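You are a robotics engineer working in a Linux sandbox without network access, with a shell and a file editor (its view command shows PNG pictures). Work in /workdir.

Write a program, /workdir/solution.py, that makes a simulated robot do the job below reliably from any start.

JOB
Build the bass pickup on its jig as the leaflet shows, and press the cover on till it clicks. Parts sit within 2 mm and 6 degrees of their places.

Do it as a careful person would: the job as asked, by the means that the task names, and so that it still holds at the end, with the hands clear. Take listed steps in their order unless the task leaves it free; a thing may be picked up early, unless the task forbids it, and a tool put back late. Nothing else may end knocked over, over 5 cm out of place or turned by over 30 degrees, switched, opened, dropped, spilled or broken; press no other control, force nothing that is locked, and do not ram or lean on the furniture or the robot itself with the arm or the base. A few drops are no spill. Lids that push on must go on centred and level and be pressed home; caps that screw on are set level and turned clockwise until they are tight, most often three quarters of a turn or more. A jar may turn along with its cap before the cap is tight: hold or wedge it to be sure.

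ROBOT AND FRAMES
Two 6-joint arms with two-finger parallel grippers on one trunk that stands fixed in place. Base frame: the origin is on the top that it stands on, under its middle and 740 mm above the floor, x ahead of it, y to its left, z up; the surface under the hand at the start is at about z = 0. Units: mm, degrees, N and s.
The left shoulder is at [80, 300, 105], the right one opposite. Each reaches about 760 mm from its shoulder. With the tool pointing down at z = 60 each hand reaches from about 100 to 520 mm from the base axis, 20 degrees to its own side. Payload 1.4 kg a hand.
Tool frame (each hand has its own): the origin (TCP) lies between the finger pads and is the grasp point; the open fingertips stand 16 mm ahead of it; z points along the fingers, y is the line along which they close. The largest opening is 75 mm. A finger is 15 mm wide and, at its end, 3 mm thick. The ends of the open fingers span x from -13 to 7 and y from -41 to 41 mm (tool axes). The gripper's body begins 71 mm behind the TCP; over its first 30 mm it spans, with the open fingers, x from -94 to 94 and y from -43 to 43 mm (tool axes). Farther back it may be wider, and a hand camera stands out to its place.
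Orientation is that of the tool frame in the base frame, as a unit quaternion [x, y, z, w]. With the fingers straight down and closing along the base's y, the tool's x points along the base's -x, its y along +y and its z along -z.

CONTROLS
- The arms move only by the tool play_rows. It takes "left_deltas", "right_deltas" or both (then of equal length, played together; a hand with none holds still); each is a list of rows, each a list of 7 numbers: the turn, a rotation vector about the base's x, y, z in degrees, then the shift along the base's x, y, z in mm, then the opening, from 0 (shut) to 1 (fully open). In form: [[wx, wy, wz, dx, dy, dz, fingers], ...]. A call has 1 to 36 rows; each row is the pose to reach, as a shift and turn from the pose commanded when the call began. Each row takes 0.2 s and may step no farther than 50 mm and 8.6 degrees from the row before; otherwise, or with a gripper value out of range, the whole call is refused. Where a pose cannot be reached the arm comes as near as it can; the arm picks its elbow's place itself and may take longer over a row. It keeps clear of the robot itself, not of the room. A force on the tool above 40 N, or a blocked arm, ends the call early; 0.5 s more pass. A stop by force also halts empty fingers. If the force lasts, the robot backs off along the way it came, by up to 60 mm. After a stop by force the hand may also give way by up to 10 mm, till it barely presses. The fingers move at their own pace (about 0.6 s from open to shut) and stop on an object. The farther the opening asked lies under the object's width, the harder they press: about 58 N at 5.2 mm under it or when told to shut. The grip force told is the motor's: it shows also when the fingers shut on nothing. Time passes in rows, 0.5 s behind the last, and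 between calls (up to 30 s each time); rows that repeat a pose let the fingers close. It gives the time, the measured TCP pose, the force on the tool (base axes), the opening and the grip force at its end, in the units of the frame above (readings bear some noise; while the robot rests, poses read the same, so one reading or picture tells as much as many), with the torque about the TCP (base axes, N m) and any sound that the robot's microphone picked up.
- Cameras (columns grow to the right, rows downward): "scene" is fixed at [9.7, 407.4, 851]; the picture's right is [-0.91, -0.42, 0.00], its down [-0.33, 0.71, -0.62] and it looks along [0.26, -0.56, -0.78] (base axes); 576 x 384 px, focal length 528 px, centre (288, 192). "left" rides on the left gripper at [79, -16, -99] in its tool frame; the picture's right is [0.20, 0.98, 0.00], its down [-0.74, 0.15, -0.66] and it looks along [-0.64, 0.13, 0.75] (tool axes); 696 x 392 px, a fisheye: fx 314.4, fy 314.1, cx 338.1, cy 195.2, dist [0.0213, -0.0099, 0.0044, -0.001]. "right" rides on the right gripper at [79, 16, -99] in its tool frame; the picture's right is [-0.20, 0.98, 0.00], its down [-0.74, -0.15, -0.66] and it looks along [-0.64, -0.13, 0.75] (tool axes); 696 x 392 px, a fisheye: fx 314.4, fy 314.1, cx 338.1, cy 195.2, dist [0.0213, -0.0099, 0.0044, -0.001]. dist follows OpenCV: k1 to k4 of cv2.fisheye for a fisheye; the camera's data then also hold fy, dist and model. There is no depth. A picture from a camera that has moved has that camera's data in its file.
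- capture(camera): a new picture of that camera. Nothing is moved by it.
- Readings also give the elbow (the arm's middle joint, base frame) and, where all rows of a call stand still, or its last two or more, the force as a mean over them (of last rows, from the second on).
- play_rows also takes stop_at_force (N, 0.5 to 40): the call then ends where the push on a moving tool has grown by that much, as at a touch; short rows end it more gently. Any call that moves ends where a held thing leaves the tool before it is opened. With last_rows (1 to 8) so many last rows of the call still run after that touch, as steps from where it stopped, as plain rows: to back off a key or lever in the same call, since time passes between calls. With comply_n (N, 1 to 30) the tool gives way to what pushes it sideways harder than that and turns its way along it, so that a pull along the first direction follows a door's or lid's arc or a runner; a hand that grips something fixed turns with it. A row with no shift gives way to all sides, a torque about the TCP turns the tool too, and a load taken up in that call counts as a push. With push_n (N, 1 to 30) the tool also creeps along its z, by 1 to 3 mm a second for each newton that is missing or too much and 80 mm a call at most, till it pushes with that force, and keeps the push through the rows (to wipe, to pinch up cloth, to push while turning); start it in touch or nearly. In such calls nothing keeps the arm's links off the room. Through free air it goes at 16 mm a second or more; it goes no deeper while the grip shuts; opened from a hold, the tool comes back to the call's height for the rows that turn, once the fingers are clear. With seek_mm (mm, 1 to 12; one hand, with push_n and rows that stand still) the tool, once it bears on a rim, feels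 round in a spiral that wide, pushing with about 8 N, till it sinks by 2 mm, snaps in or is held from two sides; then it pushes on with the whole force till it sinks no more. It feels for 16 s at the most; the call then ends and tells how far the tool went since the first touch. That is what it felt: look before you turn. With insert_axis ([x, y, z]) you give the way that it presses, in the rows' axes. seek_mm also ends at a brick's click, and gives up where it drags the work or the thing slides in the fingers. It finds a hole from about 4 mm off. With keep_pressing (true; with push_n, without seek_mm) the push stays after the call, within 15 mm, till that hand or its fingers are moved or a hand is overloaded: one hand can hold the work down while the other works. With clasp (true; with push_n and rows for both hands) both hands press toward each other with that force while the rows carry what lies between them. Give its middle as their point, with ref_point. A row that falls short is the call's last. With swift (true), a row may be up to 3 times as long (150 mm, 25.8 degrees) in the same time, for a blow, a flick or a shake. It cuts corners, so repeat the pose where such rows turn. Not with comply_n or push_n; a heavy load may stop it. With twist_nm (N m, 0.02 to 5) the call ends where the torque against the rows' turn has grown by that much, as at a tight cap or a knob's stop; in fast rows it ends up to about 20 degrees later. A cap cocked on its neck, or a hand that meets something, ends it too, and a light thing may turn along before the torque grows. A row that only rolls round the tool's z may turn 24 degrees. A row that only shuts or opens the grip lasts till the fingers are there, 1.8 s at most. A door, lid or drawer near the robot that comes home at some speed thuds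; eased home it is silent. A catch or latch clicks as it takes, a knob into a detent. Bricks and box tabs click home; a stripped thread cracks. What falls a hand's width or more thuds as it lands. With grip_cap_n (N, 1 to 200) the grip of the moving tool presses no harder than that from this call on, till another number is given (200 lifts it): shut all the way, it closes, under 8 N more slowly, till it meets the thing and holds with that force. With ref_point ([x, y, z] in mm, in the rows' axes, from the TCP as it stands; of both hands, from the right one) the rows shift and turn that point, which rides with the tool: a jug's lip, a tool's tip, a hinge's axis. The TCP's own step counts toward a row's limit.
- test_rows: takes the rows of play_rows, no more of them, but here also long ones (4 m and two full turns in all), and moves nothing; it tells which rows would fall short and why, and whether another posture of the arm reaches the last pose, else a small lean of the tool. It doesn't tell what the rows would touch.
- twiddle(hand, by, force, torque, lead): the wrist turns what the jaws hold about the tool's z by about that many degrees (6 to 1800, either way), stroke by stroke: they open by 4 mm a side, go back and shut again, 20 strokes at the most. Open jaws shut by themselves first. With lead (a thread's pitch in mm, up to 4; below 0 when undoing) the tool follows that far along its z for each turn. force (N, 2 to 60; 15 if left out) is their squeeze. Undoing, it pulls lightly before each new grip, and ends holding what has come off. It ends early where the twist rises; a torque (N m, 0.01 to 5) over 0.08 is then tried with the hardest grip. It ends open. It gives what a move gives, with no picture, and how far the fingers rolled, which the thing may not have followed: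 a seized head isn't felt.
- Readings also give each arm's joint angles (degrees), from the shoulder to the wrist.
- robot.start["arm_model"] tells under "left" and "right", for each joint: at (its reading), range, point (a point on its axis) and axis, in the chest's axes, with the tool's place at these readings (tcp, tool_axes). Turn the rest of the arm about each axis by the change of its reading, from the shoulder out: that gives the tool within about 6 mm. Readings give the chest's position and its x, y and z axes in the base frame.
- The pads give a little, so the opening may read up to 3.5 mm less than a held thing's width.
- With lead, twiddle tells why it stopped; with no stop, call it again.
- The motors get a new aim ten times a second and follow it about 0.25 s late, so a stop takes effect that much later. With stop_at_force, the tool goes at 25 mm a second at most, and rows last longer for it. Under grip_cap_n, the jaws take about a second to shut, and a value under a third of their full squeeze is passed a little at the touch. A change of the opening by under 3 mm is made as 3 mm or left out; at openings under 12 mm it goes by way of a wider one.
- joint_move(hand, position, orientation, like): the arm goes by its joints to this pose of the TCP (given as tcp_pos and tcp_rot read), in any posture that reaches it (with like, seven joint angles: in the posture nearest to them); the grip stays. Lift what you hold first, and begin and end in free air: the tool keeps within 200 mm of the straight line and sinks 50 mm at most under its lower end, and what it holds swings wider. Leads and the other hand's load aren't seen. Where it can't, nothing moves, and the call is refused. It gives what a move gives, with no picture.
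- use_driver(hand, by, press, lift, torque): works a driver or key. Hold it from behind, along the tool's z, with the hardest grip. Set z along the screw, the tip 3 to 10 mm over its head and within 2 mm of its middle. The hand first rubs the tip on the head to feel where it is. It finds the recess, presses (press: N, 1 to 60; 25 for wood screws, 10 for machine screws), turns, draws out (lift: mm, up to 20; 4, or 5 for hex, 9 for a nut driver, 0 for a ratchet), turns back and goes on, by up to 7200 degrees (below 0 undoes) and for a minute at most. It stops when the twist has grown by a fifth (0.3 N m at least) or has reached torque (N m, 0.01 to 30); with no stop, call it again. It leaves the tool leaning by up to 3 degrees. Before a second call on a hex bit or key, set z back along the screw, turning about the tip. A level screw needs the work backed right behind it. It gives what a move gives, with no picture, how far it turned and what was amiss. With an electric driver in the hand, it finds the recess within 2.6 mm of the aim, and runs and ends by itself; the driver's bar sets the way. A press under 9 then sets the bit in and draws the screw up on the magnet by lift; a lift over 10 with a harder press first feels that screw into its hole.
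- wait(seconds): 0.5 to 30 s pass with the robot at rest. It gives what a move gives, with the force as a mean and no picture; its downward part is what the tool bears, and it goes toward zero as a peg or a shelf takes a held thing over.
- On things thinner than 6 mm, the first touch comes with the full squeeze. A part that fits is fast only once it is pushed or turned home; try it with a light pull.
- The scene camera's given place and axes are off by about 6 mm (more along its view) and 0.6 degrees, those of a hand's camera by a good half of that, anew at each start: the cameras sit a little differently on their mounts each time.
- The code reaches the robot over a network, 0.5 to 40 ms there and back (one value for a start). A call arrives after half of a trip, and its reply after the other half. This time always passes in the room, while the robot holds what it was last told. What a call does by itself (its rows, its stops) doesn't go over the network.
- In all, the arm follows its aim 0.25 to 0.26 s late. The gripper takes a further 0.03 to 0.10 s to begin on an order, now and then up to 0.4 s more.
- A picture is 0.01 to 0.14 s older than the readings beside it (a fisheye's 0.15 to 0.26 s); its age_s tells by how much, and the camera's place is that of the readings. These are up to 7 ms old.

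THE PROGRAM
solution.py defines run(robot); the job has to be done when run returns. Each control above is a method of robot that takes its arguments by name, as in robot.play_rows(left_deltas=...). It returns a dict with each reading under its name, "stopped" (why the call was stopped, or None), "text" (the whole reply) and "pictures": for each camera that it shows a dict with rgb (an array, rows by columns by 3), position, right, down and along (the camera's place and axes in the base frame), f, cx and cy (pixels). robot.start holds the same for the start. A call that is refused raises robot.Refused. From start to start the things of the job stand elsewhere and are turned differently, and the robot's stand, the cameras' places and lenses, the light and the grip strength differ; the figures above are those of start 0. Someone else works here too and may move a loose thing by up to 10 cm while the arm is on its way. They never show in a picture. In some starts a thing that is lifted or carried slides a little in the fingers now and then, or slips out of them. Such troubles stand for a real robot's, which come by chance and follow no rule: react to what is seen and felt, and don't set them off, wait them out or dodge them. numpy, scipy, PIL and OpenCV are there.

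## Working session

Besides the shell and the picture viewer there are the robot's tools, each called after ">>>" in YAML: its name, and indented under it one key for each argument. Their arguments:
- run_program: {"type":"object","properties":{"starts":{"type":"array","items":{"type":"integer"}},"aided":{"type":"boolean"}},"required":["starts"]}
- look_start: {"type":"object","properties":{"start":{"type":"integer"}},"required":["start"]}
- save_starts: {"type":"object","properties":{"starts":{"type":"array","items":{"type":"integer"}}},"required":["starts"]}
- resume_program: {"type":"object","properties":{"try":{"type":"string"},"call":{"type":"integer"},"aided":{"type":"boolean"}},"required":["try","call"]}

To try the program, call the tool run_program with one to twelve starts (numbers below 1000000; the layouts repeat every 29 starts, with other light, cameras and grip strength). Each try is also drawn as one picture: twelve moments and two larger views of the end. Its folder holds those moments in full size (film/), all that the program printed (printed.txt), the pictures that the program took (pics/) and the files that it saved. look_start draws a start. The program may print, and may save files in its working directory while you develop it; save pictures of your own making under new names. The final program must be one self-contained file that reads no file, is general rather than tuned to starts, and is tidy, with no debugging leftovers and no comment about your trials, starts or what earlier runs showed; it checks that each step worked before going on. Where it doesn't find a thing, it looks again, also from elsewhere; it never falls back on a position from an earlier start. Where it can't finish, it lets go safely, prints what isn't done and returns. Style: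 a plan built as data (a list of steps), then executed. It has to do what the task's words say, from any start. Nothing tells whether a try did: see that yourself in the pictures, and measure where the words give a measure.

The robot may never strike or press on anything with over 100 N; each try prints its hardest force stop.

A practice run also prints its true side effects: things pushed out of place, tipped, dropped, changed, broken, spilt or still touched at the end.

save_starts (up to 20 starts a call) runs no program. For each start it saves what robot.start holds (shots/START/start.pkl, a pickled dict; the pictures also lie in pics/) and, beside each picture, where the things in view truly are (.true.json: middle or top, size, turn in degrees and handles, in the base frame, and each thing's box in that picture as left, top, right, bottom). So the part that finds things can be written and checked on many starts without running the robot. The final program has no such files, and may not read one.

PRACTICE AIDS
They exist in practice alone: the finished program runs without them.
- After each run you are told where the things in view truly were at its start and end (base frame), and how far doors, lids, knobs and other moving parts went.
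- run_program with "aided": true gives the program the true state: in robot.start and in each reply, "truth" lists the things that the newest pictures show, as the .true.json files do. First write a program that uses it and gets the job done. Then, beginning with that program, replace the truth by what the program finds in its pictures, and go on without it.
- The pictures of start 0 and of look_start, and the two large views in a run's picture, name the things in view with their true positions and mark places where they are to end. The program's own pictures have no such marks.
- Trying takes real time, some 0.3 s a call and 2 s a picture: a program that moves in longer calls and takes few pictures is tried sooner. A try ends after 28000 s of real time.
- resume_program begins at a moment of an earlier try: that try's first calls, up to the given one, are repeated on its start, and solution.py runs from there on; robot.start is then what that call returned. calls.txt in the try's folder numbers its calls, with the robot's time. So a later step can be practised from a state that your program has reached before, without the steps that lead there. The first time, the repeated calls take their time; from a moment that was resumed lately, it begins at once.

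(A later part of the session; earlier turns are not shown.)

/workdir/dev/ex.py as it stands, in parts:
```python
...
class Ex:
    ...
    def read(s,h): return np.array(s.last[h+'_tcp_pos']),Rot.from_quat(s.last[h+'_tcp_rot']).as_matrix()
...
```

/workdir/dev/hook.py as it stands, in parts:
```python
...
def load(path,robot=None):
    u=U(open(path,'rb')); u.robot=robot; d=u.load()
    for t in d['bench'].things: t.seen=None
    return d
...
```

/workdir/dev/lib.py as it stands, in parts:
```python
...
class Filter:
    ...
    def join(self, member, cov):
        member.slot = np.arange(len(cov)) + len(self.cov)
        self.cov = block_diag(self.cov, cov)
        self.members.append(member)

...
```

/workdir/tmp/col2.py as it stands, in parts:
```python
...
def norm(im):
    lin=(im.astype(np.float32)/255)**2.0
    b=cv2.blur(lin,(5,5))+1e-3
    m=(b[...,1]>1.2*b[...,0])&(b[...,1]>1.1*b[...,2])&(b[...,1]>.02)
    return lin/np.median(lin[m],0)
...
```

>>> run_program:
  starts: [153,154,155,156,157,158,159,160,161,162]

```text
start 153: the program ran to its end; ended at 692 s after 599 calls; force stops 0; side effects: none; picture: runs/036_start153/film.png
truly, at the start (base frame, mm): brass base plate middle [268.0, 384.0, 21.0], turned -94.0 degrees; alnico bar middle [308.0, 435.0, 18.0], turned -90.0 degrees; wound coil middle [349.0, 43.0, 6.0], turned -30.0 degrees; wound coil middle [107.0, 80.0, 6.0], turned 90.0 degrees; pole piece middle [171.0, 141.0, 11.0], turned -134.0 degrees; pole piece middle [189.0, 182.0, 11.0], turned 25.0 degrees; pole piece middle [209.0, 332.0, 11.0], turned 20.0 degrees; pole piece middle [151.0, 22.0, 11.0], turned 93.0 degrees; pole piece middle [110.0, 153.0, 11.0], turned 25.0 degrees; pole piece middle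 [246.0, 227.0, 20.0], turned -26.0 degrees; pole piece middle [58.0, 87.0, 11.0], turned -78.0 degrees; pole piece middle [299.0, -18.0, 11.0], turned -40.0 degrees; pickup cover middle [384.0, 241.0, 11.0], turned -2.0 degrees; red bass body middle [333.0, -424.0, 32.0], turned -90.0 degrees; pickup leaflet middle [582.0, 280.0, 133.0], turned -90.0 degrees; bridge leaflet middle [592.0, -280.0, 133.0], turned -90.0 degrees
truly, at the end (base frame, mm): brass base plate middle [278.0, 250.0, 29.0], turned 90.0 degrees; wound coil middle [292.0, 250.0, 35.0], turned -90.0 degrees; wound coil middle [263.0, 250.0, 35.0], turned 90.0 degrees; pole piece middle [293.0, 279.0, 34.0], turned -89.0 degrees; pole piece middle [293.0, 241.0, 34.0], turned 56.0 degrees; pole piece middle [293.0, 260.0, 34.0], turned -47.0 degrees; pole piece middle [263.0, 241.0, 34.0], turned 142.0 degrees; pole piece middle [263.0, 222.0, 34.0], turned 34.0 degrees; pole piece middle [293.0, 222.0, 34.0], turned -12.0 degrees; pole piece middle [263.0, 260.0, 34.0], turned -36.0 degrees; pole piece middle [263.0, 279.0, 34.0], turned 4.0 degrees; pickup cover middle [278.0, 250.0, 33.0], turned -90.0 degrees; red bass body middle [333.0, -424.0, 32.0], turned -90.0 degrees; brass saddle middle [208.0, -145.0, 8.0], turned -84.0 degrees; brass saddle middle [268.0, -145.0, 8.0], turned -94.0 degrees; bridge bar middle [388.0, -145.0, 5.0], turned -90.0 degrees
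Trying again: the fingers don't get round the pole piece.
The pickup is built and its cover has clicked.

start 154: the program ran to its end; ended at 807 s after 679 calls; force stops 0; side effects: none; picture: runs/036_start154/film.png
truly, at the start (base frame, mm): brass base plate middle [408.0, 40.0, 21.0], turned 148.0 degrees; alnico bar middle [332.0, 249.0, 8.0], turned -84.0 degrees; wound coil middle [425.0, 26.0, 6.0], turned -35.0 degrees; wound coil middle [401.0, -94.0, 6.0], turned 172.0 degrees; pole piece middle [464.0, -246.0, 11.0], turned -170.0 degrees; pole piece middle [300.0, 56.0, 20.0], turned 79.0 degrees; pole piece middle [300.0, 111.0, 20.0], turned 11.0 degrees; pole piece middle [217.0, -119.0, 11.0], turned 178.0 degrees; pole piece middle [127.0, -186.0, 11.0], turned -152.0 degrees; pole piece middle [349.0, -168.0, 11.0], turned 44.0 degrees; pole piece middle [476.0, -135.0, 11.0], turned 180.0 degrees; pole piece middle [148.0, -2.0, 11.0], turned -105.0 degrees; pickup cover middle [458.0, 220.0, 11.0], turned 23.0 degrees; knurled post nut middle [398.0, -285.0, 5.0], turned 90.0 degrees; knurled post nut middle [458.0, -285.0, 5.0], turned 90.0 degrees; bridge bar middle [438.0, -345.0, 5.0], turned -90.0 degrees
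truly, at the end (base frame, mm): brass base plate middle [328.0, 50.0, 29.0], turned 90.0 degrees; pole piece middle [343.0, 41.0, 34.0], turned 165.0 degrees; pole piece middle [313.0, 22.0, 34.0], turned 79.0 degrees; pole piece middle [313.0, 41.0, 34.0], turned 15.0 degrees; pole piece middle [313.0, 78.0, 34.0], turned -99.0 degrees; pole piece middle [343.0, 22.0, 34.0], turned -110.0 degrees; pole piece middle [343.0, 79.0, 34.0], turned 73.0 degrees; pole piece middle [343.0, 60.0, 34.0], turned 98.0 degrees; pole piece middle [313.0, 60.0, 34.0], turned -168.0 degrees; pickup cover middle [328.0, 50.0, 33.0], turned -90.0 degrees; brass saddle middle [258.0, -345.0, 8.0], turned -84.0 degrees; brass saddle middle [318.0, -345.0, 8.0], turned -94.0 degrees; brass saddle middle [258.0, -285.0, 8.0], turned -99.0 degrees; brass saddle middle [318.0, -285.0, 8.0], turned -79.0 degrees; red bass body middle [383.0, -624.0, 32.0], turned -90.0 degrees; knurled post nut middle [398.0, -285.0, 5.0], turned 90.0 degrees
Trying again: the coil isn't where it was.
The pickup is built and its cover has clicked.

start 155: the program ran to its end; ended at 713 s after 586 calls; force stops 0; side effects: none; picture: runs/036_start155/film.png
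truly, at the start (base frame, mm): brass base plate middle [223.0, 195.0, 12.0], turned -131.0 degrees; alnico bar middle [358.0, 135.0, 18.0], turned -90.0 degrees; wound coil middle [239.0, -46.0, 6.0], turned -177.0 degrees; wound coil middle [451.0, -115.0, 6.0], turned -9.0 degrees; pole piece middle [239.0, 62.0, 11.0], turned 153.0 degrees; pole piece middle [216.0, 9.0, 11.0], turned 42.0 degrees; pole piece middle [454.0, -160.0, 11.0], turned -80.0 degrees; pole piece middle [413.0, -38.0, 11.0], turned 139.0 degrees; pole piece middle [457.0, -219.0, 11.0], turned -15.0 degrees; pole piece middle [302.0, -106.0, 20.0], turned -132.0 degrees; pole piece middle [191.0, -126.0, 11.0], turned -25.0 degrees; pole piece middle [331.0, -230.0, 11.0], turned -167.0 degrees; pickup cover middle [447.0, 122.0, 11.0], turned 58.0 degrees; knurled post nut middle [398.0, -385.0, 5.0], turned 90.0 degrees; knurled post nut middle [458.0, -385.0, 5.0], turned 90.0 degrees; brass saddle middle [318.0, -385.0, 8.0], turned -79.0 degrees
truly, at the end (base frame, mm): brass base plate middle [328.0, -50.0, 29.0], turned 90.0 degrees; wound coil middle [343.0, -50.0, 35.0], turned -90.0 degrees; wound coil middle [313.0, -49.0, 35.0], turned 90.0 degrees; pole piece middle [343.0, -21.0, 34.0], turned 117.0 degrees; pole piece middle [343.0, -40.0, 34.0], turned 25.0 degrees; pole piece middle [313.0, -40.0, 34.0], turned -44.0 degrees; pole piece middle [343.0, -78.0, 34.0], turned 151.0 degrees; pole piece middle [312.0, -78.0, 34.0], turned 13.0 degrees; pole piece middle [343.0, -59.0, 34.0], turned -132.0 degrees; pole piece middle [313.0, -21.0, 34.0], turned -31.0 degrees; pole piece middle [312.0, -59.0, 34.0], turned -129.0 degrees; pickup cover middle [328.0,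 -50.0, 33.0], turned -90.0 degrees; brass saddle middle [258.0, -445.0, 8.0], turned -84.0 degrees; brass saddle middle [258.0, -385.0, 8.0], turned -99.0 degrees; brass saddle middle [318.0, -445.0, 8.0], turned -94.0 degrees; brass saddle middle [318.0, -385.0, 8.0], turned -79.0 degrees
The pickup is built and its cover has clicked.

start 156: the program ran to its end; ended at 834 s after 768 calls; force stops 0; side effects: none; picture: runs/036_start156/film.png
truly, at the start (base frame, mm): brass base plate middle [216.0, 356.0, 12.0], turned -102.0 degrees; alnico bar middle [341.0, 393.0, 8.0], turned -90.0 degrees; wound coil middle [397.0, 59.0, 6.0], turned 63.0 degrees; wound coil middle [427.0, -64.0, 6.0], turned -145.0 degrees; pole piece middle [417.0, 274.0, 11.0], turned 31.0 degrees; pole piece middle [221.0, 139.0, 11.0], turned -152.0 degrees; pole piece middle [244.0, 190.0, 11.0], turned 151.0 degrees; pole piece middle [407.0, 167.0, 11.0], turned -180.0 degrees; pole piece middle [310.0, 107.0, 5.0], turned -180.0 degrees; pole piece middle [441.0, 203.0, 11.0], turned -123.0 degrees; pole piece middle [154.0, 66.0, 11.0], turned 162.0 degrees; pole piece middle [208.0, 227.0, 11.0], turned -38.0 degrees; pickup cover middle [422.0, 441.0, 11.0], turned -73.0 degrees; bridge bar middle [438.0, -195.0, 5.0], turned -90.0 degrees; brass saddle middle [318.0, -195.0, 8.0], turned -94.0 degrees; red bass body middle [383.0, -474.0, 32.0], turned -90.0 degrees
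truly, at the end (base frame, mm): brass base plate middle [328.0, 200.0, 29.0], turned 90.0 degrees; wound coil middle [343.0, 200.0, 35.0], turned 90.0 degrees; wound coil middle [313.0, 200.0, 35.0], turned -90.0 degrees; pole piece middle [343.0, 210.0, 34.0], turned 12.0 degrees; pole piece middle [313.0, 172.0, 34.0], turned -124.0 degrees; pole piece middle [343.0, 229.0, 34.0], turned 164.0 degrees; pole piece middle [343.0, 172.0, 34.0], turned -176.0 degrees; pole piece middle [313.0, 229.0, 34.0], turned 40.0 degrees; pole piece middle [343.0, 191.0, 34.0], turned -124.0 degrees; pole piece middle [313.0, 209.0, 34.0], turned -133.0 degrees; pole piece middle [313.0, 191.0, 34.0], turned -36.0 degrees; pickup cover middle [328.0, 200.0, 33.0], turned -90.0 degrees; red bass body middle [383.0, -474.0, 32.0], turned -90.0 degrees; brass saddle middle [258.0, -195.0, 8.0], turned -84.0 degrees; brass saddle middle [258.0, -135.0, 8.0], turned -99.0 degrees; brass saddle middle [318.0, -135.0, 8.0], turned -79.0 degrees
The pickup is built and its cover has clicked.

start 157: the program ran to its end; ended at 1153 s after 912 calls; force stops 0; side effects: none; picture: runs/036_start157/film.png
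truly, at the start (base frame, mm): brass base plate middle [249.0, 471.0, 21.0], turned -111.0 degrees; alnico bar middle [358.0, 485.0, 18.0], turned -90.0 degrees; wound coil middle [468.0, 226.0, 6.0], turned -9.0 degrees; wound coil middle [422.0, 328.0, 6.0], turned 114.0 degrees; pole piece middle [214.0, 368.0, 11.0], turned 118.0 degrees; pole piece middle [234.0, 239.0, 11.0], turned -2.0 degrees; pole piece middle [334.0, 406.0, 11.0], turned -11.0 degrees; pole piece middle [427.0, 406.0, 11.0], turned -95.0 degrees; pole piece middle [238.0, 274.0, 11.0], turned 174.0 degrees; pole piece middle [185.0, 223.0, 11.0], turned 127.0 degrees; pole piece middle [544.0, 67.0, 11.0], turned -88.0 degrees; pole piece middle [459.0, 169.0, 11.0], turned -78.0 degrees; pickup cover middle [441.0, 508.0, 11.0], turned -94.0 degrees; red bass body middle [383.0, -374.0, 32.0], turned -90.0 degrees; bridge bar middle [438.0, -95.0, 5.0], turned -90.0 degrees; pickup leaflet middle [642.0, 315.0, 133.0], turned -90.0 degrees
truly, at the end (base frame, mm): brass base plate middle [328.0, 300.0, 29.0], turned 90.0 degrees; wound coil middle [343.0, 300.0, 35.0], turned -90.0 degrees; wound coil middle [314.0, 300.0, 35.0], turned 90.0 degrees; pole piece middle [313.0, 329.0, 34.0], turned 98.0 degrees; pole piece middle [313.0, 291.0, 34.0], turned 8.0 degrees; pole piece middle [313.0, 310.0, 34.0], turned -34.0 degrees; pole piece middle [343.0, 290.0, 34.0], turned -116.0 degrees; pole piece middle [313.0, 272.0, 34.0], turned 179.0 degrees; pole piece middle [343.0, 309.0, 34.0], turned 150.0 degrees; pole piece middle [344.0, 328.0, 34.0], turned -87.0 degrees; pole piece middle [343.0, 271.0, 34.0], turned -80.0 degrees; pickup cover middle [328.0, 300.0, 33.0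], turned 91.0 degrees; red bass body middle [383.0, -374.0, 32.0], turned -90.0 degrees
Trying again: the left arm stopped (stopped in row 3 (left hand): the held thing left the tool; the commanded pose is now the measured one).
The pickup is built and its cover has clicked.

start 158: the program ran to its end; ended at 635 s after 555 calls; force stops 0; side effects: none; picture: runs/036_start158/film.png
truly, at the start (base frame, mm): brass base plate middle [388.0, 88.0, 15.0], turned 95.0 degrees; alnico bar middle [358.0, 335.0, 18.0], turned -90.0 degrees; wound coil middle [483.0, 241.0, 6.0], turned -82.0 degrees; wound coil middle [383.0, -134.0, 6.0], turned 177.0 degrees; pole piece middle [283.0, 253.0, 11.0], turned -38.0 degrees; pole piece middle [214.0, -79.0, 11.0], turned 88.0 degrees; pole piece middle [237.0, -146.0, 11.0], turned 150.0 degrees; pole piece middle [262.0, 71.0, 11.0], turned 42.0 degrees; pole piece middle [271.0, 159.0, 11.0], turned 43.0 degrees; pole piece middle [235.0, 134.0, 11.0], turned -63.0 degrees; pole piece middle [394.0, 206.0, 11.0], turned 83.0 degrees; pole piece middle [190.0, 129.0, 11.0], turned 97.0 degrees; pickup cover middle [208.0, 241.0, 11.0], turned -52.0 degrees; bridge bar middle [438.0, -245.0, 5.0], turned -90.0 degrees; brass saddle middle [318.0, -245.0, 8.0], turned -94.0 degrees; knurled post nut middle [398.0, -185.0, 5.0], turned 90.0 degrees
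truly, at the end (base frame, mm): brass base plate middle [328.0, 150.0, 29.0], turned 90.0 degrees; wound coil middle [313.0, 149.0, 35.0], turned -90.0 degrees; wound coil middle [343.0, 149.0, 35.0], turned -90.0 degrees; pole piece middle [313.0, 178.0, 34.0], turned -56.0 degrees; pole piece middle [343.0, 140.0, 34.0], turned 126.0 degrees; pole piece middle [343.0, 121.0, 34.0], turned 124.0 degrees; pole piece middle [343.0, 178.0, 34.0], turned 61.0 degrees; pole piece middle [313.0, 121.0, 34.0], turned 75.0 degrees; pole piece middle [313.0, 140.0, 34.0], turned -50.0 degrees; pole piece middle [313.0, 159.0, 34.0], turned 68.0 degrees; pole piece middle [343.0, 159.0, 34.0], turned 123.0 degrees; pickup cover middle [328.0, 150.0, 33.0], turned -90.0 degrees; red bass body middle [383.0, -524.0, 32.0], turned -90.0 degrees; brass saddle middle [258.0, -245.0, 8.0], turned -84.0 degrees; brass saddle middle [318.0, -245.0, 8.0], turned -94.0 degrees; brass saddle middle [318.0, -185.0, 8.0], turned -79.0 degrees
The pickup is built and its cover has clicked.

start 159: the program ran to its end; ended at 801 s after 668 calls; force stops 0; side effects: none; picture: runs/036_start159/film.png
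truly, at the start (base frame, mm): brass base plate middle [185.0, -90.0, 16.0], turned 111.0 degrees; alnico bar middle [358.0, 135.0, 18.0], turned -90.0 degrees; wound coil middle [186.0, -153.0, 6.0], turned -148.0 degrees; wound coil middle [481.0, 22.0, 6.0], turned 83.0 degrees; pole piece middle [389.0, -149.0, 11.0], turned -148.0 degrees; pole piece middle [383.0, -266.0, 11.0], turned -13.0 degrees; pole piece middle [399.0, -51.0, 11.0], turned 18.0 degrees; pole piece middle [425.0, 24.0, 11.0], turned -11.0 degrees; pole piece middle [135.0, -301.0, 11.0], turned 11.0 degrees; pole piece middle [347.0, -158.0, 11.0], turned -118.0 degrees; pole piece middle [357.0, -39.0, 20.0], turned -21.0 degrees; pole piece middle [472.0, -322.0, 11.0], turned 61.0 degrees; pickup cover middle [197.0, 148.0, 11.0], turned 115.0 degrees; knurled post nut middle [398.0, -385.0, 5.0], turned 90.0 degrees; knurled post nut middle [458.0, -385.0, 5.0], turned 90.0 degrees; brass saddle middle [318.0, -385.0, 8.0], turned -79.0 degrees
truly, at the end (base frame, mm): brass base plate middle [328.0, -50.0, 29.0], turned 90.0 degrees; wound coil middle [313.0, -50.0, 35.0], turned -90.0 degrees; pole piece middle [343.0, -79.0, 34.0], turned -142.0 degrees; pole piece middle [343.0, -60.0, 34.0], turned 33.0 degrees; pole piece middle [312.0, -60.0, 34.0], turned 21.0 degrees; pole piece middle [313.0, -21.0, 34.0], turned 39.0 degrees; pole piece middle [343.0, -22.0, 34.0], turned 174.0 degrees; pole piece middle [313.0, -41.0, 34.0], turned -104.0 degrees; pole piece middle [313.0, -79.0, 34.0], turned -9.0 degrees; pole piece middle [343.0, -41.0, 34.0], turned 167.0 degrees; pickup cover middle [328.0, -50.0, 33.0], turned 90.0 degrees; brass saddle middle [258.0, -445.0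, 8.0], turned -84.0 degrees; brass saddle middle [258.0, -385.0, 8.0], turned -99.0 degrees; brass saddle middle [318.0, -445.0, 8.0], turned -94.0 degrees; brass saddle middle [318.0, -385.0, 8.0], turned -79.0 degrees; knurled post nut middle [398.0, -385.0, 5.0], turned 90.0 degrees
The pickup is built and its cover has clicked.

start 160: the program ran to its end; ended at 794 s after 745 calls; force stops 0; side effects: none; picture: runs/036_start160/film.png
truly, at the start (base frame, mm): brass base plate middle [245.0, 246.0, 14.0], turned -24.0 degrees; alnico bar middle [333.0, 393.0, 8.0], turned -82.0 degrees; wound coil middle [383.0, -27.0, 6.0], turned -43.0 degrees; wound coil middle [421.0, 120.0, 6.0], turned 89.0 degrees; pole piece middle [113.0, 26.0, 11.0], turned -36.0 degrees; pole piece middle [513.0, 224.0, 11.0], turned 161.0 degrees; pole piece middle [142.0, -57.0, 11.0], turned 125.0 degrees; pole piece middle [430.0, -106.0, 11.0], turned -174.0 degrees; pole piece middle [105.0, 85.0, 11.0], turned -6.0 degrees; pole piece middle [459.0, -50.0, 11.0], turned -22.0 degrees; pole piece middle [276.0, 149.0, 11.0], turned -99.0 degrees; pole piece middle [492.0, 117.0, 11.0], turned 83.0 degrees; pickup cover middle [366.0, 500.0, 11.0], turned -173.0 degrees; bridge bar middle [438.0, -195.0, 5.0], turned -90.0 degrees; brass saddle middle [318.0, -195.0, 8.0], turned -94.0 degrees; red bass body middle [383.0, -474.0, 32.0], turned -90.0 degrees
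truly, at the end (base frame, mm): brass base plate middle [328.0, 200.0, 29.0], turned -90.0 degrees; wound coil middle [343.0, 200.0, 35.0], turned -90.0 degrees; wound coil middle [313.0, 200.0, 35.0], turned 90.0 degrees; pole piece middle [343.0, 191.0, 34.0], turned 23.0 degrees; pole piece middle [313.0, 210.0, 34.0], turned -129.0 degrees; pole piece middle [343.0, 229.0, 34.0], turned -167.0 degrees; pole piece middle [343.0, 210.0, 34.0], turned -133.0 degrees; pole piece middle [312.0, 229.0, 34.0], turned 70.0 degrees; pole piece middle [343.0, 172.0, 34.0], turned 3.0 degrees; pole piece middle [313.0, 172.0, 34.0], turned -95.0 degrees; pole piece middle [313.0, 191.0, 34.0], turned 146.0 degrees; pickup cover middle [328.0, 200.0, 33.0], turned 90.0 degrees; red bass body middle [383.0, -474.0, 32.0], turned -90.0 degrees; brass saddle middle [258.0, -195.0, 8.0], turned -84.0 degrees; brass saddle middle [318.0, -195.0, 8.0], turned -94.0 degrees; brass saddle middle [258.0, -135.0, 8.0], turned -99.0 degrees
Trying again: the fingers don't get round the pole piece.
Trying again: something is in the way of the left hand.
The pickup is built and its cover has clicked.

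start 161: the program ran to its end; ended at 786 s after 651 calls; force stops 0; side effects: none; picture: runs/036_start161/film.png
truly, at the start (base frame, mm): brass base plate middle [230.0, 191.0, 12.0], turned 61.0 degrees; alnico bar middle [358.0, 135.0, 18.0], turned -90.0 degrees; wound coil middle [417.0, -74.0, 6.0], turned -97.0 degrees; wound coil middle [128.0, -147.0, 6.0], turned 105.0 degrees; pole piece middle [474.0, -128.0, 11.0], turned -108.0 degrees; pole piece middle [447.0, -166.0, 11.0], turned -143.0 degrees; pole piece middle [188.0, -162.0, 11.0], turned 19.0 degrees; pole piece middle [464.0, 41.0, 11.0], turned 21.0 degrees; pole piece middle [349.0, -216.0, 11.0], turned -97.0 degrees; pole piece middle [516.0, 47.0, 11.0], turned -142.0 degrees; pole piece middle [170.0, -242.0, 11.0], turned 117.0 degrees; pole piece middle [445.0, -204.0, 11.0], turned 63.0 degrees; pickup cover middle [182.0, -36.0, 11.0], turned -175.0 degrees; knurled post nut middle [398.0, -385.0, 5.0], turned 90.0 degrees; knurled post nut middle [458.0, -385.0, 5.0], turned 90.0 degrees; brass saddle middle [318.0, -385.0, 8.0], turned -79.0 degrees
truly, at the end (base frame, mm): brass base plate middle [328.0, -50.0, 29.0], turned 90.0 degrees; alnico bar middle [328.0, -51.0, 26.0], turned -90.0 degrees; wound coil middle [313.0, -50.0, 35.0], turned -90.0 degrees; wound coil middle [343.0, -50.0, 35.0], turned 90.0 degrees; pole piece middle [313.0, -22.0, 34.0], turned -125.0 degrees; pole piece middle [343.0, -79.0, 34.0], turned -143.0 degrees; pole piece middle [313.0, -60.0, 34.0], turned 10.0 degrees; pole piece middle [313.0, -41.0, 34.0], turned -51.0 degrees; pole piece middle [313.0, -79.0, 34.0], turned -68.0 degrees; pole piece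 middle [344.0, -22.0, 34.0], turned 180.0 degrees; pole piece middle [343.0, -41.0, 34.0], turned 78.0 degrees; pole piece middle [343.0, -60.0, 34.0], turned 90.0 degrees; pickup cover middle [328.0, -50.0, 33.0], turned -90.0 degrees; brass saddle middle [258.0, -445.0, 8.0], turned -84.0 degrees; brass saddle middle [258.0, -385.0, 8.0], turned -99.0 degrees; brass saddle middle [318.0, -445.0, 8.0], turned -94.0 degrees
Trying again: the pole piece isn't where it was.
Trying again: the fingers don't get round the pole piece.
Trying again: the right arm stopped (stopped in row 5 (right hand): the held thing left the tool; the commanded pose is now the measured one).
The pickup is built and its cover has clicked.

start 162: the program ran to its end; ended at 809 s after 685 calls; force stops 0; side effects: none; picture: runs/036_start162/film.png
truly, at the start (base frame, mm): brass base plate middle [312.0, 389.0, 9.0], turned -101.0 degrees; alnico bar middle [234.0, 397.0, 8.0], turned -87.0 degrees; wound coil middle [156.0, 100.0, 6.0], turned 15.0 degrees; wound coil middle [306.0, 45.0, 6.0], turned -21.0 degrees; pole piece middle [128.0, 268.0, 11.0], turned 163.0 degrees; pole piece middle [392.0, -6.0, 11.0], turned 178.0 degrees; pole piece middle [301.0, -19.0, 11.0], turned 160.0 degrees; pole piece middle [131.0, 159.0, 11.0], turned -38.0 degrees; pole piece middle [391.0, 101.0, 11.0], turned 90.0 degrees; pole piece middle [237.0, 293.0, 5.0], turned -177.0 degrees; pole piece middle [26.0, 104.0, 11.0], turned -57.0 degrees; pole piece middle [116.0, 28.0, 11.0], turned 71.0 degrees; pickup cover middle [329.0, 227.0, 11.0], turned 26.0 degrees; bridge leaflet middle [542.0, -330.0, 133.0], turned -90.0 degrees; bridge bar middle [338.0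, -195.0, 5.0], turned -90.0 degrees; pickup leaflet middle [542.0, 200.0, 133.0], turned -90.0 degrees
truly, at the end (base frame, mm): brass base plate middle [228.0, 200.0, 29.0], turned 90.0 degrees; wound coil middle [243.0, 201.0, 35.0], turned 90.0 degrees; wound coil middle [213.0, 201.0, 35.0], turned -90.0 degrees; pole piece middle [243.0, 191.0, 34.0], turned 161.0 degrees; pole piece middle [213.0, 210.0, 34.0], turned -150.0 degrees; pole piece middle [213.0, 191.0, 34.0], turned 171.0 degrees; pole piece middle [243.0, 172.0, 34.0], turned -25.0 degrees; pole piece middle [243.0, 210.0, 34.0], turned 128.0 degrees; pole piece middle [213.0, 229.0, 34.0], turned 40.0 degrees; pole piece middle [213.0, 172.0, 34.0], turned -69.0 degrees; pole piece middle [243.0, 229.0, 34.0], turned 121.0 degrees; pickup cover middle [228.0, 200.0, 33.0], turned -90.0 degrees; red bass body middle [283.0, -474.0, 32.0], turned -90.0 degrees; brass saddle middle [218.0, -195.0, 8.0], turned -94.0 degrees; brass saddle middle [158.0, -195.0, 8.0], turned -84.0 degrees; bridge bar middle [338.0, -195.0, 5.0], turned -90.0 degrees
Trying again: the left arm stopped (stopped in row 4 (left hand): the held thing left the tool; the commanded pose is now the measured one).
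The pickup is built and its cover has clicked.
```

```bash
cd /workdir && cat dev/ends.py && ls runs/036_start160 && ls runs/036_start160/pics | tail -8 && head -5 runs/036_start160/calls.txt | cut -c1-250 && cat runs/036_start160/printed.txt && python3 dev/ends.py 036 153 154 155 156 157 158 159 160 161 162
```

```text
# ends.py run starts: the last two pictures of the program of each try
import sys,glob,cv2,numpy as np
rows=[]
for s in sys.argv[2:]:
    d=f'/workdir/runs/{int(sys.argv[1]):03d}_start{s}'; ps=sorted(glob.glob(d+'/pics/*.png'))
    ims=[cv2.imread(p)[::-1,::-1][40:340,130:560].copy() for p in (ps[-5],ps[-1])]+[cv2.resize(cv2.imread(sorted(glob.glob(d+'/film/*'))[-1]),(450,300))]
    cv2.putText(ims[0],s,(5,20),0,.7,(0,255,255),2); rows.append(np.hstack(ims))
cv2.imwrite('/workdir/tmp/a.png',np.vstack(rows))
calls.txt
film
film.png
pics
printed.txt
solution.py
762_left.json
762_left.png
765_left.json
765_left.png
769_left.json
769_left.png
785_left.json
785_left.png
1 0.0 s capture
2 3.2 s play_rows
3 3.2 s capture
4 6.3 s play_rows
5 6.3 s capture
Trying again: the fingers don't get round the pole piece.
Trying again: something is in the way of the left hand.
The pickup is built and its cover has clicked.
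```

```bash
cd /workdir && cat > dev/precover.py <<'E'
# precover.py run starts: the hand picture after the last pole, the one after the cover, and the end scene
import sys,glob,cv2,numpy as np
cells=[]
for s in sys.argv[2:]:
    d=f'/workdir/runs/{int(sys.argv[1]):03d}_start{s}'; ps=sorted(glob.glob(d+'/pics/*.png'),key=lambda p:int(p.split('/')[-1].split('_')[0]))
    def cream(p):
        im=cv2.imread(p)[::-1,::-1][230:392,200:500].astype(int); b,g,r=im.transpose(2,0,1)
        return ((r>140)&(g>.85*r)&(b>.55*r)&(b<.9*r)&(g<r)).mean()
    best=max(ps[-10:-1],key=lambda p:(cream(p)>.07,int(p.split('/')[-1].split('_')[0])))
    ims=[cv2.imread(best)[::-1,::-1][132:392,170:520].copy(),cv2.imread(ps[-1])[::-1,::-1][100:360,170:520].copy()]
    cv2.putText(ims[0],s,(5,20),0,.7,(0,255,255),2); cells.append(np.hstack(ims))
if len(cells)%2: cells.append(cells[0]*0)
cv2.imwrite('/workdir/tmp/b.png',np.vstack([np.hstack(cells[i:i+2]) for i in range(0,len(cells),2)]))
E
python3 dev/precover.py 036 153 154 155 156 157 158 159 160 161 162; grep -n -B12 -A3 "in the way" src/60_hand.py
```

```text
98-    def miss(self, T, span=50):
99-        """How far the fingertips, or points within span of them, are from where they would be at T."""
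100-        error = twist_of(pose(p=-TIP) @ inv(T) @ self.tool @ pose(p=TIP))
101-        return np.linalg.norm(error * (span, span, span, 1, 1, 1))
102-
103-    def settle(self, T, tolerance=1., tries=6, **options):
104-        for _ in range(tries):
105-            if self.miss(T) < tolerance:
106-                return True
107-            aim = self.nudge(T, .85)
108-            if np.linalg.norm((aim - self.reading_for(T, self.q)[0])[:3, 3]) > 20:
109-                self.follow([self.read])
110:                raise Mishap(f"something is in the way of the {self.side} hand")
111-            self.follow([aim], **options)
112-        return self.miss(T) < tolerance
113-
```

View /workdir/tmp/b.png

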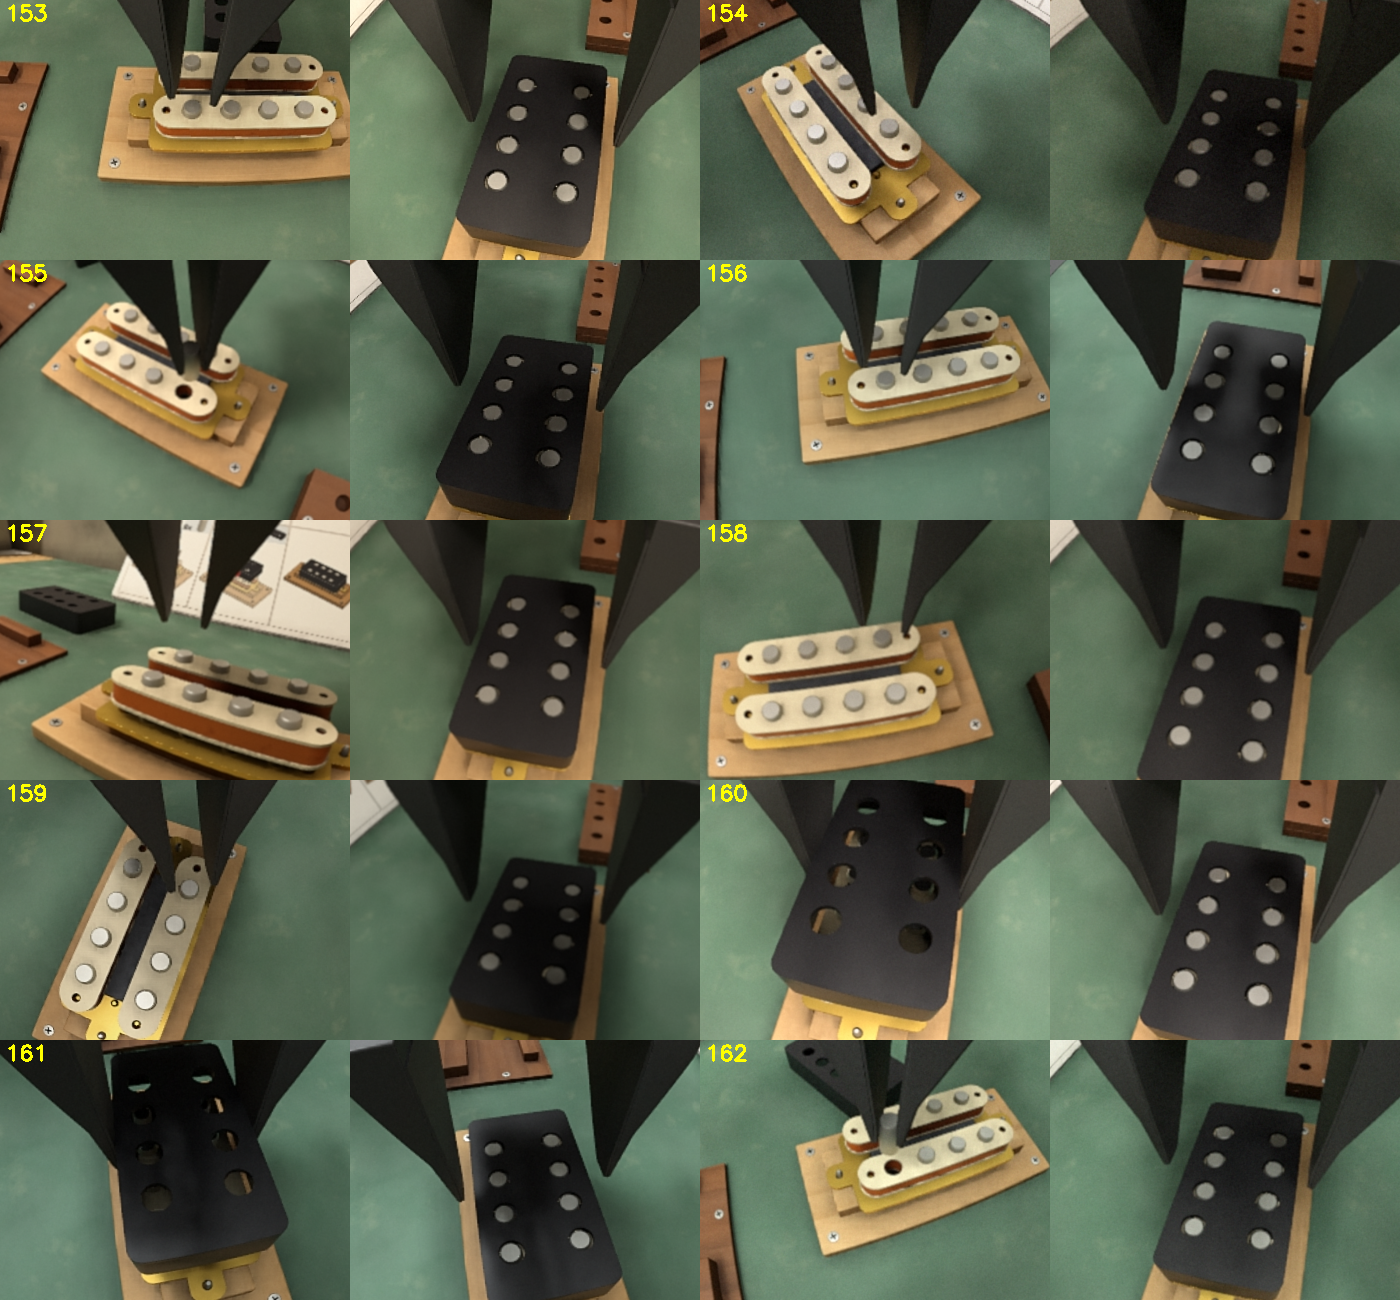

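View /workdir/runs/036_start160/film.png

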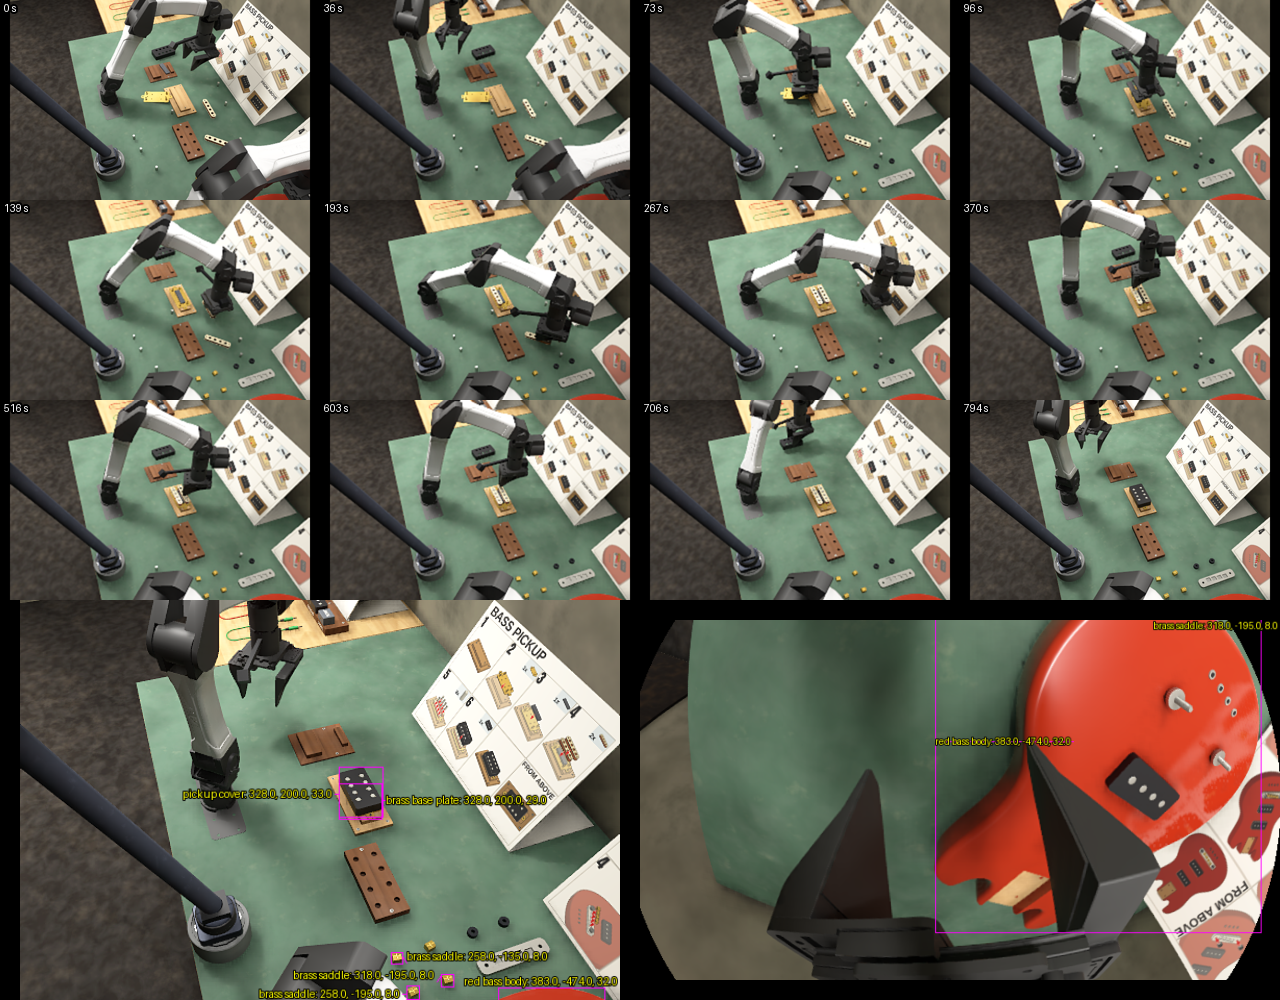

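```bash
cd /workdir && cat > tmp/round.py <<'E'
import glob,pickle,numpy as np,sys
for d in sorted(glob.glob('runs/03[2-9]_start*/dev.txt')):
    L=open(d).read().split('\n'); last=''
    for l in L:
        if ' TAKE ' in l: last=l
        if 'PRINT' in l and ("get round" in l or 'in the way' in l):
            k=int(l.split()[0]); k0=int(last.split()[0]); side='left' if ' left ' in last else 'right'
            print(d[5:17],k,l.split('again:')[1][:28],last.split('TAKE')[1][:90])
            log=pickle.load(open(d[:-7]+'log.pkl','rb'))
            print('   ',' '.join(f"{r[side+'_tcp_pos'][2]:.0f}/{np.linalg.norm(r[side+'_ft_force']):.0f}" if side+'_tcp_pos' in r and n=='play_rows' else n[:3] for n,kw,r in log[k0:k]))
E
python3 tmp/round.py
```

```text
033_start134 688  something is in the way of   cover [433.  -5.  11.] t0 right r475 grip [-3.  0. 25.] [  0. -10.   0.] 68.4
    72/2 cap 48/3 50/5 50/3 48/1 42/4 42/8 41/9 42/1
033_start136 355  the fingers don't get round  pole piece [152. 308.  11.] t0 left r92 grip [ 0.  0. 30.] [  0.   0. -70.] 22.5
    71/1 cap 60/3 52/4 51/2 51/1 51/2 51/2 51/1 51/2 51/2 51/2 51/1 51/2 51/2 cap 51/2 51/1 51/1
034_start141 408  the fingers don't get round  pole piece [500.  33.  11.] t0 left r515 grip [-0.  5. 31.] [-15. -16. -86.] 22.5
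    70/2 cap 52/4 47/7 41/10 45/1 39/2 41/1 33/13 40/4 34/1 32/1 33/4 cap 27/4 31/1 39/2
035_start149 662  the fingers don't get round  pole piece [ 529. -282.   11.] t0 right r469 grip [-3.  1. 31.] [ -2. -10. -21.] 22.5
    67/1 cap 50/4 38/11 46/1 40/3 44/1 45/3 38/10 34/3 31/1 30/3 28/3 32/4 29/3 cap 30/11 27/2 32/7
035_start149 693  the fingers don't get round  pole piece [ 529. -281.   11.] t0 right r469 grip [-3.  1. 31.] [ -1. -10. -17.] 22.5
    83/7 66/3 cap 50/2 48/1 38/3 44/2 44/2 38/1 27/2 28/2 30/8 28/4 28/1 cap 34/1 32/12 26/13
```

```bash
cd /workdir && sed -n 1,112p src/60_hand.py
```

```text
# ---------------------------------------------------------------- moving an arm

class Mishap(Exception):
    """Something went wrong that another attempt may put right."""


class Failure(Exception):
    """The job can't go on."""


TROUBLES = (Mishap, ValueError, cv2.error)    # the last two arise from pictures that make no sense


def between(A, B, share):
    return pose(A[:3, :3] @ rot(share * rotvec(inv(A) @ B)), A[:3, 3] + share * (B[:3, 3] - A[:3, 3]))


def turned(T, turn, about):
    """T turned by a rotation vector of the base frame about a point."""
    return pose(rot(turn), about) @ pose(p=-np.asarray(about)) @ T


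class Hand(ArmModel):
    """Moves an arm to true poses. Its aim is the pose last commanded, which the soft joints only come near."""

    def __init__(self, robot, side, bench, hands):
        super().__init__(robot.start, side, bench.known)
        self.robot, self.ground, self.hands = robot, bench.ground, hands
        self.aim, self.astray, self.opening = self.read, False, OPEN
        self.calibrations, self.parked, self.sounds = 0, True, []

    @property
    def lag(self):
        """How far the tool is over its aim."""
        return (self.read - self.aim)[2, 3]

    def row(self, aim):
        return np.r_[rotvec(aim @ inv(self.aim)) / DEG, (aim - self.aim)[:3, 3], self.opening / OPEN].tolist()

    def send(self, control, rows, **options):
        try:
            return control(**{self.side + "_deltas": rows}, **options)
        except self.robot.Refused as refusal:
            raise Mishap(f"a move was refused ({refusal})") from refusal

    def play(self, aims, **options):
        """Plays a row for each aim till one falls short. Gives the number of those that were reached."""
        reached = 0
        while aims:
            rows = list(itertools.takewhile(lambda row: np.linalg.norm(row[:3]) < 150, map(self.row, aims[:36])))
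            reply = self.send(self.robot.play_rows, rows, **options)
            for hand in self.hands:
                hand.note(reply)
            self.aim, aims = aims[len(rows) - 1], aims[len(rows):]
            if reply.get("heard"):
                self.sounds.append(str(reply["heard"]))
            short = re.search(r"out of reach.*?row (\d+)", reply["text"])
            if short or reply["stopped"]:
                self.aim, self.astray = self.read, True
            if reply["stopped"]:
                raise Mishap(f"the {self.side} arm stopped ({reply['stopped']})")
            if short:
                return reached + int(short[1]) - 1
            reached += len(rows)
        return reached

    def follow(self, aims, pace=30, **options):
        """Goes through the aims in straight lines, at most pace mm a row, and leaves out those that it can't reach."""
        while aims:
            rows, ends = [self.aim], []
            for T in aims:
                start, twist = rows[-1], twist_of(inv(rows[-1]) @ T)
                n = int(max(np.linalg.norm(twist[3:]) / pace, np.linalg.norm(twist[:3]) / DEG / 8)) + 1
                rows += [between(start, T, (i + 1) / n) for i in range(n)]
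                ends.append(len(rows) - 1)
            reached = self.play(rows[1:] + rows[-1:], **options)
            aims = aims[np.searchsorted(ends, reached, "right") + 1:]

    def go(self, *poses, **options):
        self.follow([self.reading_for(T)[0] for T in poses], **options)

    def grip(self, opening, **options):
        self.opening = opening
        self.play([self.aim] * 3, **options)

    def wiggle(self, radius):
        angles = np.linspace(0, 4 * np.pi, 17)
        self.play([flat(*radius * np.sin(a / 4) ** .5 * np.array([np.cos(a), np.sin(a)])) @ self.aim for a in angles])

    def nudge(self, T, gain=1.):
        """The aim, shifted and turned by what the tool lacks to the pose T."""
        goal = self.reading_for(T, self.q)[0]
        return pose(rot(gain * rotvec(goal @ inv(self.read))) @ self.aim[:3, :3],
                    self.aim[:3, 3] + gain * (goal - self.read)[:3, 3])

    def miss(self, T, span=50):
        """How far the fingertips, or points within span of them, are from where they would be at T."""
        error = twist_of(pose(p=-TIP) @ inv(T) @ self.tool @ pose(p=TIP))
        return np.linalg.norm(error * (span, span, span, 1, 1, 1))

    def settle(self, T, tolerance=1., tries=6, **options):
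        for _ in range(tries):
            if self.miss(T) < tolerance:
                return True
            aim = self.nudge(T, .85)
            if np.linalg.norm((aim - self.reading_for(T, self.q)[0])[:3, 3]) > 20:
                self.follow([self.read])
                raise Mishap(f"something is in the way of the {self.side} hand")
            self.follow([aim], **options)
        return self.miss(T) < tolerance
```

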